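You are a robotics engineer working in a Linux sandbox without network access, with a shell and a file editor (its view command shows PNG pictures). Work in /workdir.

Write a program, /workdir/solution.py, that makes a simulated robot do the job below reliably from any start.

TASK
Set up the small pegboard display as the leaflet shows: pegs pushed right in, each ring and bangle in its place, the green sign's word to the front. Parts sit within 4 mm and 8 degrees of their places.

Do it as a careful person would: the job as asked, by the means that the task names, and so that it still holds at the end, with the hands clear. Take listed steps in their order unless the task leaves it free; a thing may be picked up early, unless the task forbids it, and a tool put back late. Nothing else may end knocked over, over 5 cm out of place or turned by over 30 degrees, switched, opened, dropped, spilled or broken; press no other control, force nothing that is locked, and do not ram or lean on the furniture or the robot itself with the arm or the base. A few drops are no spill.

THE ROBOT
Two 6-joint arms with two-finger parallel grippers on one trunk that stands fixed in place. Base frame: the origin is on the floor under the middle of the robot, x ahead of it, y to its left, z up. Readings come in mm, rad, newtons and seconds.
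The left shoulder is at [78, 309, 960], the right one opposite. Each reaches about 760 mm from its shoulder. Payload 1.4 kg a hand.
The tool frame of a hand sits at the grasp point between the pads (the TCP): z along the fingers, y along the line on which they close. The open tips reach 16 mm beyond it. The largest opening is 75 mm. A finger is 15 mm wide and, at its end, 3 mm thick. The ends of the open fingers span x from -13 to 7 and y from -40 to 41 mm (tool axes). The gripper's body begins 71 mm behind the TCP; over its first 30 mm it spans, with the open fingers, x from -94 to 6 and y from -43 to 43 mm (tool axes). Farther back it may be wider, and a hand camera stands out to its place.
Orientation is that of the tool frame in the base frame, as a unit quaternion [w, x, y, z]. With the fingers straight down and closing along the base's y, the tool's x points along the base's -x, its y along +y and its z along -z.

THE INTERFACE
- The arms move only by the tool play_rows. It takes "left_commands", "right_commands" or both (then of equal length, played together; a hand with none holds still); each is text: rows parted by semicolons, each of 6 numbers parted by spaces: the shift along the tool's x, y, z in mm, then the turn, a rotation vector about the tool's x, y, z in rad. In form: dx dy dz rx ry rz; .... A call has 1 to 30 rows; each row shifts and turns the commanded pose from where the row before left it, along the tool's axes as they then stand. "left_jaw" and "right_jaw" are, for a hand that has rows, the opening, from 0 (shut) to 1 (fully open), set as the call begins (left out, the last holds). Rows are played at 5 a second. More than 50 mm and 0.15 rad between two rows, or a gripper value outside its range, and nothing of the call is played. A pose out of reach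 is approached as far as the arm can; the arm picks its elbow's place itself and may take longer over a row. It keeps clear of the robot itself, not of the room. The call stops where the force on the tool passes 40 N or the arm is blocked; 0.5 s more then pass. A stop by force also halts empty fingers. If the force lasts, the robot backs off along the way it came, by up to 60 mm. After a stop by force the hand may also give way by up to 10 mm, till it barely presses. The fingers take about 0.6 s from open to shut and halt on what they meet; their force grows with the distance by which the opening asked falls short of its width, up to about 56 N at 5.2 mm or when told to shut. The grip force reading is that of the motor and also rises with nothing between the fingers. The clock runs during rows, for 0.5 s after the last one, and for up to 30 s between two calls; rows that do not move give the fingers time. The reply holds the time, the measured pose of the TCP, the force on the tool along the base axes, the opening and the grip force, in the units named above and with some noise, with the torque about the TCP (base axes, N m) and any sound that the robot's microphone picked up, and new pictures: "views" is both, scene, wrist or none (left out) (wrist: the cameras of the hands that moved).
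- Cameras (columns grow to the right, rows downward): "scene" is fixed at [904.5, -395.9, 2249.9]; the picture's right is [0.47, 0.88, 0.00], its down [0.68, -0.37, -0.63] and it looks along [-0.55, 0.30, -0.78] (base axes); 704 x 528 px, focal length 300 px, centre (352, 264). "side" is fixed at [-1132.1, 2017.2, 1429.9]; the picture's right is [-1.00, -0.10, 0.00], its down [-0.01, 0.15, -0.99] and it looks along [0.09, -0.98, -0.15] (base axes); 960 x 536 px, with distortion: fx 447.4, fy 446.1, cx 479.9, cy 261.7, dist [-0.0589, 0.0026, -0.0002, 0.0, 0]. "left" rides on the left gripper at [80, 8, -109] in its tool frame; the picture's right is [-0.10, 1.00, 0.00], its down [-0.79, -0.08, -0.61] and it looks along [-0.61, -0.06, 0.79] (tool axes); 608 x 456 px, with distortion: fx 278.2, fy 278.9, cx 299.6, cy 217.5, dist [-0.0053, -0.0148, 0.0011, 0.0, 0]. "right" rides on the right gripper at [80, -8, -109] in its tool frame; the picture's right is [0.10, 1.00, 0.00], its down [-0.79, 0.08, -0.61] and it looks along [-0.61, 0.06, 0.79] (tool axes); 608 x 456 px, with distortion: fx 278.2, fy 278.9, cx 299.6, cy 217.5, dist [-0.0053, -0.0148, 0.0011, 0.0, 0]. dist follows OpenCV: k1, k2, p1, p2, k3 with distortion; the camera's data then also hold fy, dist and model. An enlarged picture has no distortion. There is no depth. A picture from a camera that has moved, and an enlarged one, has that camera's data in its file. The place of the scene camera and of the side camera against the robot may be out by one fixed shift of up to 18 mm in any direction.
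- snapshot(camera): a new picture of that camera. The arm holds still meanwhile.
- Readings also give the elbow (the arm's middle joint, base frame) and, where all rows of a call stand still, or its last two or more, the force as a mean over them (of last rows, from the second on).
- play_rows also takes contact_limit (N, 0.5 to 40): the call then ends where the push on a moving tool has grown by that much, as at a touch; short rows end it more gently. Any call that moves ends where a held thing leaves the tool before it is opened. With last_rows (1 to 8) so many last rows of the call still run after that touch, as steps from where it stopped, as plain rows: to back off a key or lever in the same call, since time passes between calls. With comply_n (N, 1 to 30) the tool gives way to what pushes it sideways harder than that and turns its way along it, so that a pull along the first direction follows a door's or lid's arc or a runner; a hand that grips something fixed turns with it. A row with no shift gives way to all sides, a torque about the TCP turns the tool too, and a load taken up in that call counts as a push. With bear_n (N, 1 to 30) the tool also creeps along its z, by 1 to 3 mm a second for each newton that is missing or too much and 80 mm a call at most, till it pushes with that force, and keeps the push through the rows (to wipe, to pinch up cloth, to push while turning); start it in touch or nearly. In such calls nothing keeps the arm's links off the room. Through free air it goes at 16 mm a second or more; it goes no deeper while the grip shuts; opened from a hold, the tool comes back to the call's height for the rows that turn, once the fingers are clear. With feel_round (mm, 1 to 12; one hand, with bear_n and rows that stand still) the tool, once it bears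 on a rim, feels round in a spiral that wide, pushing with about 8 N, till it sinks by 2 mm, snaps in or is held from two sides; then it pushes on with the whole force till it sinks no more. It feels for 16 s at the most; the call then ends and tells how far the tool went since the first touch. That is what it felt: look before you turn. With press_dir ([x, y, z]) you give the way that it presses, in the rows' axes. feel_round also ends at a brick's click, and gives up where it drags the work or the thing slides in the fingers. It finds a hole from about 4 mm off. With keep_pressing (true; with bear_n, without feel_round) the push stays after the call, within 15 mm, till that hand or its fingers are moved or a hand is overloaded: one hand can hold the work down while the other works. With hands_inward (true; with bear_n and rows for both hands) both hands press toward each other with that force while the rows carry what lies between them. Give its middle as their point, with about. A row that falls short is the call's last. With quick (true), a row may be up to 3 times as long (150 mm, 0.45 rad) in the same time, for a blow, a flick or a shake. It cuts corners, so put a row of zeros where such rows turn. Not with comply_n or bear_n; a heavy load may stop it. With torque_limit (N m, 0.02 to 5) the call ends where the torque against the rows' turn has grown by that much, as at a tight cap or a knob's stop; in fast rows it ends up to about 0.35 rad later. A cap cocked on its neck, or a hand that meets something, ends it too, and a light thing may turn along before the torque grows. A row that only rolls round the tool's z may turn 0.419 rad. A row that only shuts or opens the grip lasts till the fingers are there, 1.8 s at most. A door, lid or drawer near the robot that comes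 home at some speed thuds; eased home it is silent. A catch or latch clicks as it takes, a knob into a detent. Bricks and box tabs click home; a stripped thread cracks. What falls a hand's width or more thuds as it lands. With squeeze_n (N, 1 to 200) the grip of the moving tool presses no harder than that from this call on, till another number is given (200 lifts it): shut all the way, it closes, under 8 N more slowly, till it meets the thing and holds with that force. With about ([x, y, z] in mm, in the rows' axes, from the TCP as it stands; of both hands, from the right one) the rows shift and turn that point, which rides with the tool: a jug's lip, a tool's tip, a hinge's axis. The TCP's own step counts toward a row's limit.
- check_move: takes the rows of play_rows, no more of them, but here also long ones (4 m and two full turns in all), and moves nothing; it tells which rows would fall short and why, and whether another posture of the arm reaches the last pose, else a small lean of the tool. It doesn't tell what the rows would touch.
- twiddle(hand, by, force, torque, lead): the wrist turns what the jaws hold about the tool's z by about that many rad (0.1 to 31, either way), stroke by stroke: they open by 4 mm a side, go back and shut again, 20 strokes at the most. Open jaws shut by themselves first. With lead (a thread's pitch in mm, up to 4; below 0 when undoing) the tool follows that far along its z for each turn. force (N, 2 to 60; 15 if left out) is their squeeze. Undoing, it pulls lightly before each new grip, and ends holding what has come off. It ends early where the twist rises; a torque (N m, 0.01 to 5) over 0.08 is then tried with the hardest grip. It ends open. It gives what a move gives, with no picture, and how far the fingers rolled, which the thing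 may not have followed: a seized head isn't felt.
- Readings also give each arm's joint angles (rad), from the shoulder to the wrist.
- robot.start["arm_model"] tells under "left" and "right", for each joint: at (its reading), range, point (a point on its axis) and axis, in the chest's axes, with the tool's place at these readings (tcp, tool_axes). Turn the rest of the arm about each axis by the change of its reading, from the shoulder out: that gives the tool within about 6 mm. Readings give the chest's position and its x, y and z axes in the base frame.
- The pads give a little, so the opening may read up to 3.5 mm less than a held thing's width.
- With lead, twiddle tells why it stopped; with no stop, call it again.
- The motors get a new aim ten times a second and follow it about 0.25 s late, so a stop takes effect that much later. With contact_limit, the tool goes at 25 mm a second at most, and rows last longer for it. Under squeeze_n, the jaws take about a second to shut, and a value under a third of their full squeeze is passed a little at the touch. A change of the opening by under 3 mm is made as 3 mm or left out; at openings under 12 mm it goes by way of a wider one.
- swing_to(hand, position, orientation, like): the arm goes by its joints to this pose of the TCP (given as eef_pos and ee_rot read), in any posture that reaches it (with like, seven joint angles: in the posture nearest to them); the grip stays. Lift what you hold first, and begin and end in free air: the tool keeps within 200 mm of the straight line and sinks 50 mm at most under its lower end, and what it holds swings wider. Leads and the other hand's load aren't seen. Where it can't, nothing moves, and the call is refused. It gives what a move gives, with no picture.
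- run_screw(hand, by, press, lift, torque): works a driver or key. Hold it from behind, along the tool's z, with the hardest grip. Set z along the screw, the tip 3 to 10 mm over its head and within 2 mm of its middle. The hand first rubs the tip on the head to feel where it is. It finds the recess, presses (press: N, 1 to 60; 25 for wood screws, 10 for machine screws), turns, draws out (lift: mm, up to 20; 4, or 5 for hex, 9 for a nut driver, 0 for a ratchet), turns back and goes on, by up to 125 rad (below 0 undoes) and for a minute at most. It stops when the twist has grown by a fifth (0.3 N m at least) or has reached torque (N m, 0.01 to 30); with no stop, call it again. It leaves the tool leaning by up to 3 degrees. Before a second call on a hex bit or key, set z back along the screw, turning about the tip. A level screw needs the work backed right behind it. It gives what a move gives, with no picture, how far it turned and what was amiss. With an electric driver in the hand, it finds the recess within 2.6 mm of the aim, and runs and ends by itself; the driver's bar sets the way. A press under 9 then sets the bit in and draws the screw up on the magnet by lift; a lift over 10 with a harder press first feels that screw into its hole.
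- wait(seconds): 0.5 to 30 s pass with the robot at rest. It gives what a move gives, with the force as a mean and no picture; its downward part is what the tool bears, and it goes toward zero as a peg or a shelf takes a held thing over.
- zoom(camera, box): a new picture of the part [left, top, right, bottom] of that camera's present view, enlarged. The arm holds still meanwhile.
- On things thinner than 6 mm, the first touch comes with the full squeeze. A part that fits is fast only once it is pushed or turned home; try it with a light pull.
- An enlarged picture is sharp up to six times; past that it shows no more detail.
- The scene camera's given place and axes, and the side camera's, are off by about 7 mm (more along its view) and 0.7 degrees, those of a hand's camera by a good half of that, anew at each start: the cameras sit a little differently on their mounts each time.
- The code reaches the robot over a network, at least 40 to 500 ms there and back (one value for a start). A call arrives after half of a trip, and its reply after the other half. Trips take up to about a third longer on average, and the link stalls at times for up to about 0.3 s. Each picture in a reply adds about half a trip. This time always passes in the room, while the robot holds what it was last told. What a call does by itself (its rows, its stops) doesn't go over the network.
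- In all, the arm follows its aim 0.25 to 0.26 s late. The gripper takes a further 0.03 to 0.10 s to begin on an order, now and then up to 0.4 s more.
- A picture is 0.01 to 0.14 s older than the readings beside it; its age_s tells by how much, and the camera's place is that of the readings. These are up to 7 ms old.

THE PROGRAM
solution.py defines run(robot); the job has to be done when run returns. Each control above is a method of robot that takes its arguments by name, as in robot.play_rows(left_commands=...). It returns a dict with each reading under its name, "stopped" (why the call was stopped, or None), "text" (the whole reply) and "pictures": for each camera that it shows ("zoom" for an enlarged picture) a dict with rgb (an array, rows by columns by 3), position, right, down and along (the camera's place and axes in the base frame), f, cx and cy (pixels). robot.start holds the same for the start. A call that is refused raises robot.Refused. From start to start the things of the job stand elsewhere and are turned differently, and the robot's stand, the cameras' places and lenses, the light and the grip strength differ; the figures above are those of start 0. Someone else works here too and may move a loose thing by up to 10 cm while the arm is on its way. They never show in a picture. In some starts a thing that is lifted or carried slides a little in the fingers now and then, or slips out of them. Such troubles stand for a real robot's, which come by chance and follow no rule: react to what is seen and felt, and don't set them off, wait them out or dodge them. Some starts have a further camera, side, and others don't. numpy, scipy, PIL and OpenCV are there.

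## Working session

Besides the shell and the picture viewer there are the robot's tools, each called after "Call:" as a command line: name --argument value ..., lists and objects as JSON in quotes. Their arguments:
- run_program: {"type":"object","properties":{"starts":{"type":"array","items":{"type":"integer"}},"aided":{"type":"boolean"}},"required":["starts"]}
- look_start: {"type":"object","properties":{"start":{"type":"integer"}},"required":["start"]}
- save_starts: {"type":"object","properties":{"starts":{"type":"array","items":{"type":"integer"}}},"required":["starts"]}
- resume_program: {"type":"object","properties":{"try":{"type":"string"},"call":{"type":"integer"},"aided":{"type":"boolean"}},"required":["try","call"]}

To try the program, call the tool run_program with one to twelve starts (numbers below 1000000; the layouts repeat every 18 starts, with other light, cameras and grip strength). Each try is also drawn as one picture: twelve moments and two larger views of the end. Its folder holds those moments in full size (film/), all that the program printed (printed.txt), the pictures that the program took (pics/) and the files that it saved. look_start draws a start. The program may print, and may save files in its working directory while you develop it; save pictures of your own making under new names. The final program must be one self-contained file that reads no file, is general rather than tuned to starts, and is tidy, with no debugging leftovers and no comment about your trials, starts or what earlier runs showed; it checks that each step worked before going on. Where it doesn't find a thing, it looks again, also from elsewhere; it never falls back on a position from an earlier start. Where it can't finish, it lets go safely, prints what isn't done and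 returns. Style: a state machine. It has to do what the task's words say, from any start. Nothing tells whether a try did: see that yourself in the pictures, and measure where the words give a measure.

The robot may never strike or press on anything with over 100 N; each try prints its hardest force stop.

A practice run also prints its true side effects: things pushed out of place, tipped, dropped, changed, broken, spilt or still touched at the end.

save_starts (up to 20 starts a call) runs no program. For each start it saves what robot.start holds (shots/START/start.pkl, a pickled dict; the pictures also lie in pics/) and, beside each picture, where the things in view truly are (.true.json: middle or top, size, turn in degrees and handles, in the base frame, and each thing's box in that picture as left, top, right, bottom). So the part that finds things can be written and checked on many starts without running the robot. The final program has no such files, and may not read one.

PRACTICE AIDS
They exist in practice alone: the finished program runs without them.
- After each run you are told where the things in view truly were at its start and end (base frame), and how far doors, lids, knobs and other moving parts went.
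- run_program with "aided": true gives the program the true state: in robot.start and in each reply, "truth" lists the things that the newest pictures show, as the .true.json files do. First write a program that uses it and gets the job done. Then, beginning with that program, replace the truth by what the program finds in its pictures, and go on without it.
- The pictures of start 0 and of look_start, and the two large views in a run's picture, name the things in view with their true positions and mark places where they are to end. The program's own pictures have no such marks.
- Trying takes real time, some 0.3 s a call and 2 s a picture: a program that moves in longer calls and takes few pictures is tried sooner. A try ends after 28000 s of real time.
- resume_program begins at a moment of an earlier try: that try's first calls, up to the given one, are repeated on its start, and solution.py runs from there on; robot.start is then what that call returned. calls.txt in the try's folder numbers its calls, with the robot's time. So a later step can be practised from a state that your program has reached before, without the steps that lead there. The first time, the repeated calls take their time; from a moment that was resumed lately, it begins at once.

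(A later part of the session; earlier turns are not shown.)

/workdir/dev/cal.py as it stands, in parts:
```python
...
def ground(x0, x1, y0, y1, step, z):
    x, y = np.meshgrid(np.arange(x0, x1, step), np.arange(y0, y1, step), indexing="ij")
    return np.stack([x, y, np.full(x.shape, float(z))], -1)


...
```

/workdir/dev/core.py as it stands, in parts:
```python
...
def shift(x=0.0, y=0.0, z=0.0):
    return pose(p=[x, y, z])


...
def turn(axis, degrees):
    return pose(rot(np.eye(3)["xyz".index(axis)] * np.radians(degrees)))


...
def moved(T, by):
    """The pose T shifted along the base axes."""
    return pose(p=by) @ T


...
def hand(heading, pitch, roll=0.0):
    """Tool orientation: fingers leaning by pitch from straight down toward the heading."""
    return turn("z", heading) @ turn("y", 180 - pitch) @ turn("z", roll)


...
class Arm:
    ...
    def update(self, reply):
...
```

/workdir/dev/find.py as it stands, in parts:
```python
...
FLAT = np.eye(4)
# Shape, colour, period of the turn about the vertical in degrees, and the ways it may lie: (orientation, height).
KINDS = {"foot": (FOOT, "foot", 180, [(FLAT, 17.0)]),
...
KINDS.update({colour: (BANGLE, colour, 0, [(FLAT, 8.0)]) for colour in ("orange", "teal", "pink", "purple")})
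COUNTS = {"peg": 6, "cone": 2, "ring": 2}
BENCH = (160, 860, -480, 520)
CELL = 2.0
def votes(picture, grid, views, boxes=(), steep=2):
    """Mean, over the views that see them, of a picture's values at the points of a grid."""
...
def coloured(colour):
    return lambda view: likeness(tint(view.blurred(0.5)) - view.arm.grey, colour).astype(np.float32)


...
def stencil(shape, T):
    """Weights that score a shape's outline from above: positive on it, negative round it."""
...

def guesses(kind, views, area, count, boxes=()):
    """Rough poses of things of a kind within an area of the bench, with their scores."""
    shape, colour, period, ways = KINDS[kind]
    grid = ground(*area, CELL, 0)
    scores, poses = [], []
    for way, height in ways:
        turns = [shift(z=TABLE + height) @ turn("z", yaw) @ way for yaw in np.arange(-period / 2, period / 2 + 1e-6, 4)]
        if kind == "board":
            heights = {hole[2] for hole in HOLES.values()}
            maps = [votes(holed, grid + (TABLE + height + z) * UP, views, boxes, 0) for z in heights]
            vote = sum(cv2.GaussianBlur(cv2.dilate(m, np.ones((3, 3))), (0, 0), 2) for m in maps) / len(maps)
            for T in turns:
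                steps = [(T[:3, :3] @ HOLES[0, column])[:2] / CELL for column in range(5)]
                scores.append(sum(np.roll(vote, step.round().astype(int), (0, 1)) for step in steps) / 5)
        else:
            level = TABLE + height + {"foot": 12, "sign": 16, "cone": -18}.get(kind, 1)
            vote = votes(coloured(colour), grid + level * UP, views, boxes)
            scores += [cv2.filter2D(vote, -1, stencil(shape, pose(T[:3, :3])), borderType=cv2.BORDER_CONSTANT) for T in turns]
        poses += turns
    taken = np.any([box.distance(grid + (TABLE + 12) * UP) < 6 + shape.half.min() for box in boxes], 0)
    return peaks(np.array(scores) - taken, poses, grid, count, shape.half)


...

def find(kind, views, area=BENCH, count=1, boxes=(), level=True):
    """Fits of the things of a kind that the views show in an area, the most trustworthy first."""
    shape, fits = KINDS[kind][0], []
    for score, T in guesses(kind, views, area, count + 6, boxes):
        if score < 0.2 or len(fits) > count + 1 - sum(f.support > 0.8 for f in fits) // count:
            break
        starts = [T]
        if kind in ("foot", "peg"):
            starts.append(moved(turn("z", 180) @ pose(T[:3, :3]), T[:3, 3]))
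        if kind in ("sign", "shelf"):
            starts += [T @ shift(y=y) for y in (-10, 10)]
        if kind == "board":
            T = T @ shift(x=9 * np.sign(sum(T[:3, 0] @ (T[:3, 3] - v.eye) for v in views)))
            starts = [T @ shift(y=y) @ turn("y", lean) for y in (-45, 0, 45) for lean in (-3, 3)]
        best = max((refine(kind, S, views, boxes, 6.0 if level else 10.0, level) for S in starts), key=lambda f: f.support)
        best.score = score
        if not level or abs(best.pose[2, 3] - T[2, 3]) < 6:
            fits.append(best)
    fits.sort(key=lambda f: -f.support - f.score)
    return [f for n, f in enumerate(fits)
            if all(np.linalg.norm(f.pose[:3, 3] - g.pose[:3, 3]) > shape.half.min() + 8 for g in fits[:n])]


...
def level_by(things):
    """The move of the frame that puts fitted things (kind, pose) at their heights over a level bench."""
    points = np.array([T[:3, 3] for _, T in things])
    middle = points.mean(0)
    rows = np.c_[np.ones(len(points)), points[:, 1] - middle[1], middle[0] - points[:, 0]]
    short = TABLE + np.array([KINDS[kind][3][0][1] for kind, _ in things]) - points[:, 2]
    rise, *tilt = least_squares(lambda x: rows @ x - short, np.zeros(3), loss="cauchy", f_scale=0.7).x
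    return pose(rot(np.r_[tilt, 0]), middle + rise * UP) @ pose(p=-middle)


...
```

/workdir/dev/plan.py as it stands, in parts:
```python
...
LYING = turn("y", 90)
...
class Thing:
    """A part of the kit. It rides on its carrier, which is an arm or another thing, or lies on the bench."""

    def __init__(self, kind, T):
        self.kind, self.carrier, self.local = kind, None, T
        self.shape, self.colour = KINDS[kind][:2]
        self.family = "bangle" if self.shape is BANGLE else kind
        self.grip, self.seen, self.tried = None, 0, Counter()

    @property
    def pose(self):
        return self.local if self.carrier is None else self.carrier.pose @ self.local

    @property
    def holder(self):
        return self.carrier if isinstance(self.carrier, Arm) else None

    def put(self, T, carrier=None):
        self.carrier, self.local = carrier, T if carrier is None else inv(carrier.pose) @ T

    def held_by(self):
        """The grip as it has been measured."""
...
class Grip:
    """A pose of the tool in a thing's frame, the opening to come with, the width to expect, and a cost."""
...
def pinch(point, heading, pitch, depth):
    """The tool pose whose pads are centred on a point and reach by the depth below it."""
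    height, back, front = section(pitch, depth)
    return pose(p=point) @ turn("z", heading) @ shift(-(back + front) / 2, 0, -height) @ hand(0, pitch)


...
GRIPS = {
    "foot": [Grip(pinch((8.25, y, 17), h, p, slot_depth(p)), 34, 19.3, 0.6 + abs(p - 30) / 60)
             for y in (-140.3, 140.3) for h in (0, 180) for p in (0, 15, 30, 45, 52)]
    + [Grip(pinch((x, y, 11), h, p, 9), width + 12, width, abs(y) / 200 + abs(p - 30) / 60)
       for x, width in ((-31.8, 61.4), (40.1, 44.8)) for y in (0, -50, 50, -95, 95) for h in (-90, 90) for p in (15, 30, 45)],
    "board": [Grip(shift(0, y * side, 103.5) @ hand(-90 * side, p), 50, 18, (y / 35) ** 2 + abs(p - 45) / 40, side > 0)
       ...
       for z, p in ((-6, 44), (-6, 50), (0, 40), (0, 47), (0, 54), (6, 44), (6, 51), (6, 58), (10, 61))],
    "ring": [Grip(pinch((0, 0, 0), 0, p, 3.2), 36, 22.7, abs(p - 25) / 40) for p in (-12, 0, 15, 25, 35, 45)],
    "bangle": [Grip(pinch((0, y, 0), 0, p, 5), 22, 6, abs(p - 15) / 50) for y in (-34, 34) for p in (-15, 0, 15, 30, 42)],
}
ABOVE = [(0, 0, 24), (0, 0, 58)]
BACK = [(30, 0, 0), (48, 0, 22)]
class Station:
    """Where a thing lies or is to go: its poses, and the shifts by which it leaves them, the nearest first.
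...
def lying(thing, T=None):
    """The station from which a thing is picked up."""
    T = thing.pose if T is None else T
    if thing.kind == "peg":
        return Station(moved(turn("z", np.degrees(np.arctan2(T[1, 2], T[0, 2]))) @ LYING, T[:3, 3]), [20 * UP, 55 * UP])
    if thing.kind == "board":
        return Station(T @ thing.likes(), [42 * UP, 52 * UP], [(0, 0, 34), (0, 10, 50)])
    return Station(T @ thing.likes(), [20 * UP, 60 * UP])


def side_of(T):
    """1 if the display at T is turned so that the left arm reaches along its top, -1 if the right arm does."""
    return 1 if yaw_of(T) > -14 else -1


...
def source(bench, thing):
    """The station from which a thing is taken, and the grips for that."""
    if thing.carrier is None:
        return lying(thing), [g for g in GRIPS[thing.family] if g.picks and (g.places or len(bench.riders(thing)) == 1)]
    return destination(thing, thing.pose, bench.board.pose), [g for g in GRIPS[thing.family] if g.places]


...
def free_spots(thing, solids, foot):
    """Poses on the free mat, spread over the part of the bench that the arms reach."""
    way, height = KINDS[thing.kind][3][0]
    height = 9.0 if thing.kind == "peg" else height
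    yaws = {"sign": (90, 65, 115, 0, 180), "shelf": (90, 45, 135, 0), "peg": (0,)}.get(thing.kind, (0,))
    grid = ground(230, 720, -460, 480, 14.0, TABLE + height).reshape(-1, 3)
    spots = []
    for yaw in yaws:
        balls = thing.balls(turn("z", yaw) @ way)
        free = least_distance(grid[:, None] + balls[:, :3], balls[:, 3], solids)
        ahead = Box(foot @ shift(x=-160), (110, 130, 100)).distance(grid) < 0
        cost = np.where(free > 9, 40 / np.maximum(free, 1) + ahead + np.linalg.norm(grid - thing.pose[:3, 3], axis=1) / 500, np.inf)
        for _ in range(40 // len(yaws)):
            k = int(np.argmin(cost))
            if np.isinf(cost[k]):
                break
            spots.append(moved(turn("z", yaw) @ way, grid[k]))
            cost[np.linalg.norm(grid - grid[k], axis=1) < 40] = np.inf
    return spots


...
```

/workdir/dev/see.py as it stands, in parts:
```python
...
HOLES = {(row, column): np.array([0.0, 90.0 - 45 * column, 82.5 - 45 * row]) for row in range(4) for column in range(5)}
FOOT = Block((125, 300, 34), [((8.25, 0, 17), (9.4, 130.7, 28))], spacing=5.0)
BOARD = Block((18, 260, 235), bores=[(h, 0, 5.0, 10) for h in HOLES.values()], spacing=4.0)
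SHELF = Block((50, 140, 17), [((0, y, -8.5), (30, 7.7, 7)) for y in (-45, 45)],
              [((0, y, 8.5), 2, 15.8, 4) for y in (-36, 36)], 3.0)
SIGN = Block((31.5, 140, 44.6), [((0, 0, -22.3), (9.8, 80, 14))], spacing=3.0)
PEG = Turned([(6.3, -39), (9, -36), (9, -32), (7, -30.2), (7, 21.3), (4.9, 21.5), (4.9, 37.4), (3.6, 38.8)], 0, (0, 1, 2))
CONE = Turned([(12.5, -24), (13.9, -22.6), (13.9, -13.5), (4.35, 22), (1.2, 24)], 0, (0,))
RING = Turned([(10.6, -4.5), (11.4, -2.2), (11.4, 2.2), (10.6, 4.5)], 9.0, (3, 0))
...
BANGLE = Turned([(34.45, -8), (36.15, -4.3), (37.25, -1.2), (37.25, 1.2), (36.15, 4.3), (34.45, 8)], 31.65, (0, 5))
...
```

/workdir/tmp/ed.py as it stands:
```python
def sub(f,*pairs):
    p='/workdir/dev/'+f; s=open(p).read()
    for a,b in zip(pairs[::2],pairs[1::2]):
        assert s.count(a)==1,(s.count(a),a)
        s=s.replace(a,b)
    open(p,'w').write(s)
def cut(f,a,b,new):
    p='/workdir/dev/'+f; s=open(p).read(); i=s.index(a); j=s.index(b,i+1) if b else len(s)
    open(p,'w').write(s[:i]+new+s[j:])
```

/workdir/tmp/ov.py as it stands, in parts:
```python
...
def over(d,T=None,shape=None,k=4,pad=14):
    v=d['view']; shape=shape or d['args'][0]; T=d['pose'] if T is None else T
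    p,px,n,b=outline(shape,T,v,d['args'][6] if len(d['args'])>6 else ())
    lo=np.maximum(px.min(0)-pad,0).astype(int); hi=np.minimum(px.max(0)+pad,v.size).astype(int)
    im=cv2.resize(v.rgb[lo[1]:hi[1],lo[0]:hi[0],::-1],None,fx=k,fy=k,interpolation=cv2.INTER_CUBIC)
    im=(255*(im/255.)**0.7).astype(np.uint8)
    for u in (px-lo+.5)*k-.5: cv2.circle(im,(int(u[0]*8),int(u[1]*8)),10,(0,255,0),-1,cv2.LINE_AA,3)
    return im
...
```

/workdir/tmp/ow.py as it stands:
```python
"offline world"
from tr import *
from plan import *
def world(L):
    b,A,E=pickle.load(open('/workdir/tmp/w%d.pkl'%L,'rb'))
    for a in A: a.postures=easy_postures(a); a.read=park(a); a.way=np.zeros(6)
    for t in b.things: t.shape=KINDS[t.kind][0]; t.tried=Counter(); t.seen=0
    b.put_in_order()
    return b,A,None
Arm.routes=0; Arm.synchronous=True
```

```bash
cd /workdir/tmp
cat > e1.py <<'EOF'
from ed import *
cut('find.py','# Shape, colour, period','COUNTS =','''# Shape, colour, and the ways it may lie, the usual one first: turn about y, height, period of the turn about z.
KINDS = {"foot": (FOOT, "foot", [(0, 17.0, 360)]),
         "board": (BOARD, "board", [(0, 125.0, 180)]),
         "shelf": (SHELF, "shelf", [(0, 8.5, 180), (180, 8.5, 180), (90, 25.0, 360)]),
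         "sign": (SIGN, "green", [(0, 22.3, 180), (90, 15.8, 360), (180, 22.3, 180)]),
         "peg": (PEG, "peg", [(90, 19.0, 360), (92, 7.8, 360)]),
         "cone": (CONE, "cone", [(0, 24.0, 0), (105, 9.9, 360), (96, 12.4, 360)]),
         "ring": (RING, "gold", [(0, 4.5, 0), (90, 11.4, 180)])}
KINDS.update({colour: (BANGLE, colour, [(0, 8.0, 0)]) for colour in ("orange", "teal", "pink", "purple")})
''')
cut('find.py','def guesses','    taken = ','''def guesses(kind, way, views, area, count, boxes=()):
    """Rough poses, with their scores, of things of a kind that lie in one of its ways within an area of the bench."""
    shape, colour, ways = KINDS[kind]
    (tilt, height, period), grid = ways[way], ground(*area, CELL, 0)
    poses = [shift(z=TABLE + height) @ turn("z", yaw) @ turn("y", tilt) for yaw in np.arange(-period / 2, period / 2 + 1e-6, 4)]
    if kind == "board":
        maps = [votes(holed, grid + (TABLE + height + z) * UP, views, boxes, 0) for z in {hole[2] for hole in HOLES.values()}]
        vote = sum(cv2.GaussianBlur(cv2.dilate(m, np.ones((3, 3))), (0, 0), 2) for m in maps) / len(maps)
        steps = [[(T[:3, :3] @ HOLES[0, column])[:2] / CELL for column in range(5)] for T in poses]
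        scores = [sum(np.roll(vote, step.round().astype(int), (0, 1)) for step in row) / 5 for row in steps]
    else:
        level = 1.3 * height if way else height + {"foot": 12, "sign": 16, "cone": -18}.get(kind, 1)
        vote = votes(coloured(colour), grid + (TABLE + level) * UP, views, boxes)
        scores = [cv2.filter2D(vote, -1, stencil(shape, pose(T[:3, :3])), borderType=cv2.BORDER_CONSTANT) for T in poses]
''')
sub('find.py','def find(kind, views, area=BENCH, count=1, boxes=(), level=True):','def find(kind, views, area=BENCH, count=1, boxes=(), level=True, way=0):',
'guesses(kind, views, area, count + 6, boxes)','guesses(kind, way, views, area, count + 6, boxes)',
'''        if kind in ("foot", "peg"):
''','''        if KINDS[kind][2][way][2] == 360:
''',
'starts += [T @ shift(y=y) for y in (-10, 10)]','starts += [S @ shift(y=y) for S in starts for y in (-10, 10)]',
'KINDS[kind][3][0][1]','KINDS[kind][2][0][1]')
sub('plan.py','''    way, height = KINDS[thing.kind][3][0]
    height = 9.0 if thing.kind == "peg" else height
''','''    way, height = (LYING, 9.0) if thing.kind == "peg" else (FLAT, KINDS[thing.kind][2][0][1])
''',
'''    def put(self, T, carrier=None):''','''    @property
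    def toppled(self):
        return self.kind != "peg" and self.carrier is None and self.pose[2, 2] < 0.7

    def put(self, T, carrier=None):''',
'''    "ring": [Grip(pinch((0, 0, 0), 0, p, 3.2), 36, 22.7, abs(p - 25) / 40) for p in (-12, 0, 15, 25, 35, 45)],
''','''    "ring": [Grip(pinch((0, 0, 0), 0, p, 3.2), 36, 22.7, abs(p - 22) / 40 + max(p - 30, 0) / 10) for p in (-12, 0, 12, 22, 30, 37, 45)],
''',
'''ABOVE = [''','''# For things that have fallen over.
RIGHTING = {
    "sign": [Grip(turn("y", a) @ pinch((0, y, 6), h, p, 10), width + 16, width, abs(p - 20) / 50, places=False)
             for a, width in ((90, 44.6), (180, 31.5), (270, 44.6)) for y in (-50, 50) for h in (-90, 90) for p in (0, 20, 40)],
    "shelf": [Grip(turn("y", 180) @ g.pose, g.opening, g.width, g.cost, places=False) if g.picks else g for g in GRIPS["shelf"]],
    "cone": [Grip(shift(z=-16) @ hand(0, p) @ shift(z=-10), 40, 27.5, places=False) for p in (-69, -63, -57, 64, 70, 76)],
    "ring": [Grip(turn("x", a) @ g.pose, g.opening, g.width, g.cost, places=False) for g in GRIPS["ring"][-1:] for a in (0, 180)],
}
ABOVE = [''',
'''        return Station(moved(turn("z", np.degrees(np.arctan2(T[1, 2], T[0, 2]))) @ LYING, T[:3, 3]), [20 * UP, 55 * UP])
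''','''        place = np.maximum(T[:3, 3], [-np.inf, -np.inf, TABLE + 9.5])
        return Station(moved(turn("z", np.degrees(np.arctan2(T[1, 2], T[0, 2]))) @ LYING, place), [20 * UP, 55 * UP])
''',
'''def side_of(T):''','''def resting(thing, T):
    """The station at which a thing is set down on the bench at T.

    A cone that is being righted may be left leaning on its rim, as it then falls upright."""
    station = lying(thing, T)
    if not thing.righting:
        return station
    leans = [FLAT] + [turn("x", 180)] * (thing.kind == "ring")
    if thing.kind == "cone":
        leans = [shift(12.5 * s, 0, -24) @ turn("y", a * s) @ shift(-12.5 * s, 0, 24) for a in (18, 24) for s in (-1, 1)]
        return Station([S @ lean for S in station.poses for lean in leans], station.way)
    return Station([S @ lean for S in station.poses for lean in leans], station.way)


def side_of(T):''',
'''    if thing.carrier is None:
        return lying(thing), [g''','''    if thing.toppled:
        return lying(thing), RIGHTING[thing.family]
    if thing.carrier is None:
        return lying(thing), [g''')
EOF
python e1.py; sed -n '/^class Transfer/,/^def free_spots/p' ../dev/plan.py | head -20; grep -n "KINDS\[" ../dev/*.py ../tmp/ow.py ../tmp/tr.py | cut -c1-140
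```

```text
class Transfer:
    """Ways to bring a thing to a station: directly, from hand to hand, or by setting it down in between.

    The solids are those of the moment; later are those that will be there when it goes on from a rest."""

    def __init__(self, bench, arms, thing, goal, later=None, ease=0.0):
        self.bench, self.arms, self.thing, self.goal, self.ease = bench, arms, thing, goal, ease
        self.solids = bench.solids(thing)
        self.later = self.solids if later is None else later
        self.known = {}

    def placing(self, arm, grips):
        return np.where([[g.places] for g in grips], rate(arm, grips, self.goal, self.later, self.ease), np.inf)

    def handing(self, arm, grip):
        """The best handover to a grip that places the thing: cost, the giver's posture, the taker's grip, its like."""
        seconds = [g for g in GRIPS[self.thing.family] if not g.picks]
        if arm not in self.known:
            self.known[arm] = self.placing(arm.other, seconds).min(1) + self.wear(arm.other, seconds) if seconds else []
        costs, best = self.known[arm], (np.inf, None, None, None)
../dev/dbg.py:96:    for t in j.bench.things: t.shape=KINDS[t.kind][0]
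../dev/find.py:68:    shape, colour, ways = KINDS[kind]
../dev/find.py:95:    return fit(*KINDS[kind][:2], T, views, play, reach, boxes, frame)
../dev/find.py:100:    shape, fits = KINDS[kind][0], []
../dev/find.py:105:        if KINDS[kind][2][way][2] == 360:
../dev/find.py:150:    short = TABLE + np.array([KINDS[kind][2][0][1] for kind, _ in things]) - points[:, 2]
../dev/find.py:167:                boxes += [Box(found.pose, KINDS[kind][0].half)] * (kind in ("foot", "board"))
../dev/plan.py:31:        self.shape, self.colour = KINDS[kind][:2]
../dev/plan.py:502:    way, height = (LYING, 9.0) if thing.kind == "peg" else (FLAT, KINDS[thing.kind][2][0][1])
../tmp/ow.py:7:    for t in b.things: t.shape=KINDS[t.kind][0]; t.tried=Counter(); t.seen=0
```

```bash
cd /workdir; wc -l dev/*.py; ls tmp | head -100
```

```text
   342 dev/act.py
   223 dev/cal.py
   604 dev/core.py
   122 dev/dbg.py
   185 dev/find.py
   658 dev/job.py
   720 dev/plan.py
    25 dev/rec.py
   253 dev/see.py
    39 dev/tmplook.py
    17 dev/tmpsurvey.py
    38 dev/tmpx.py
  3226 total
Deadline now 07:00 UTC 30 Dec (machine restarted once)
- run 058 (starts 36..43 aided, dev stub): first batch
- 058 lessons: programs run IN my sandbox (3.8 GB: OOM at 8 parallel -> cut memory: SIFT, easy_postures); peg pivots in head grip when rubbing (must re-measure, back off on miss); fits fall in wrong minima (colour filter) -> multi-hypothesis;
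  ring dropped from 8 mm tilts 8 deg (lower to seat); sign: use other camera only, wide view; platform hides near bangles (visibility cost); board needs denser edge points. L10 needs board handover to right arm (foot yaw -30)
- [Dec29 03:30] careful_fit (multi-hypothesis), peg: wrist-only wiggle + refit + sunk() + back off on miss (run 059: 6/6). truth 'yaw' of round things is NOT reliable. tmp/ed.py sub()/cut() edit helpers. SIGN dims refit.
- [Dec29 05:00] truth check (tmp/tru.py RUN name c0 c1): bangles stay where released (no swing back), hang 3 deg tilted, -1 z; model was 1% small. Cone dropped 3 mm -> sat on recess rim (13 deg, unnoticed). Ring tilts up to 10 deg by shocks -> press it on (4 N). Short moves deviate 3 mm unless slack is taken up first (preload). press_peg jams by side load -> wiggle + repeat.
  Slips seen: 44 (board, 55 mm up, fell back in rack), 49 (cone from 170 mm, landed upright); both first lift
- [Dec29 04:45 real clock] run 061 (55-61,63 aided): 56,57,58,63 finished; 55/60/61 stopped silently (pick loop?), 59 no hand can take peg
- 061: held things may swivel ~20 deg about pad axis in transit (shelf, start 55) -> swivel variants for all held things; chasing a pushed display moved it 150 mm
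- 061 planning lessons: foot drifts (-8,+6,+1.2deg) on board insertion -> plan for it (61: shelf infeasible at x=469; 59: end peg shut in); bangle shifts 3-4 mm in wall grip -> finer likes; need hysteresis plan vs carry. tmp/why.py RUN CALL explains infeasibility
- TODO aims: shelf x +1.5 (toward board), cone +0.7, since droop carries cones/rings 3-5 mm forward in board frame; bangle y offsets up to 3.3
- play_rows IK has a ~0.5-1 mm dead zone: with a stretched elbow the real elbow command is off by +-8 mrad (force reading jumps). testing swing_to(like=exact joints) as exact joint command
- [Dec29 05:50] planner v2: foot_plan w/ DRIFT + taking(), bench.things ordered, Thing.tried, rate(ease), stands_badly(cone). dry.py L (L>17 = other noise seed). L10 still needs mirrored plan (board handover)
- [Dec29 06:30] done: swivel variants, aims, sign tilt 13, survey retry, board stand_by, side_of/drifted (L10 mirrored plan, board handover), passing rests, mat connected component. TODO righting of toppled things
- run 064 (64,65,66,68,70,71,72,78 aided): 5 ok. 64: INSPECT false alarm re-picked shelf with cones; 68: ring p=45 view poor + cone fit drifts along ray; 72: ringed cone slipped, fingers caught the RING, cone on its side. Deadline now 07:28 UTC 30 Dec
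__pycache__
a.png
a.txt
al0.pkl
al1.pkl
al10.pkl
al11.pkl
al12.pkl
al13.pkl
al14.pkl
al15.pkl
al16.pkl
al17.pkl
al2.pkl
al3.pkl
al4.pkl
al5.pkl
al6.pkl
al7.pkl
al8.pkl
al9.pkl
b.txt
b1.py
b5.py
b6.py
b7.py
bench.py
build.py
built.py
c1.txt
c2.txt
c3.txt
c4.txt
cal1.py
cal2.py
cl.py
cmds.pkl
col.pkl
col.py
col2.py
d1.txt
d2.txt
design.py
det1.py
det2.py
dev_bak_0529
dg.py
diag1.py
diag2.py
diag3.py
diag4.py
diag5.py
diag_free.pkl
diag_tracks.pkl
draw.py
dry.py
dry10.pkl
dry11.pkl
dry12.pkl
dry13.pkl
dry14.pkl
dry16.pkl
dry17.pkl
dry2.pkl
dry28.pkl
dry3.pkl
dry8.pkl
dry9.pkl
dryA.txt
dryB.txt
dryC.txt
e1.py
ed.py
exp_board.py
exp_insert.py
exp_peg.py
f.py
fk.py
fm.py
fp.py
fr.py
full.sh
kp.py
kp2.py
ld.py
lg.py
list.py
m.jpg
m.png
m2.png
mk.py
mon.sh
mon.txt
mont.py
o
o1.txt
o17.png
o2.txt
o9.png
o_011_start0.png
```

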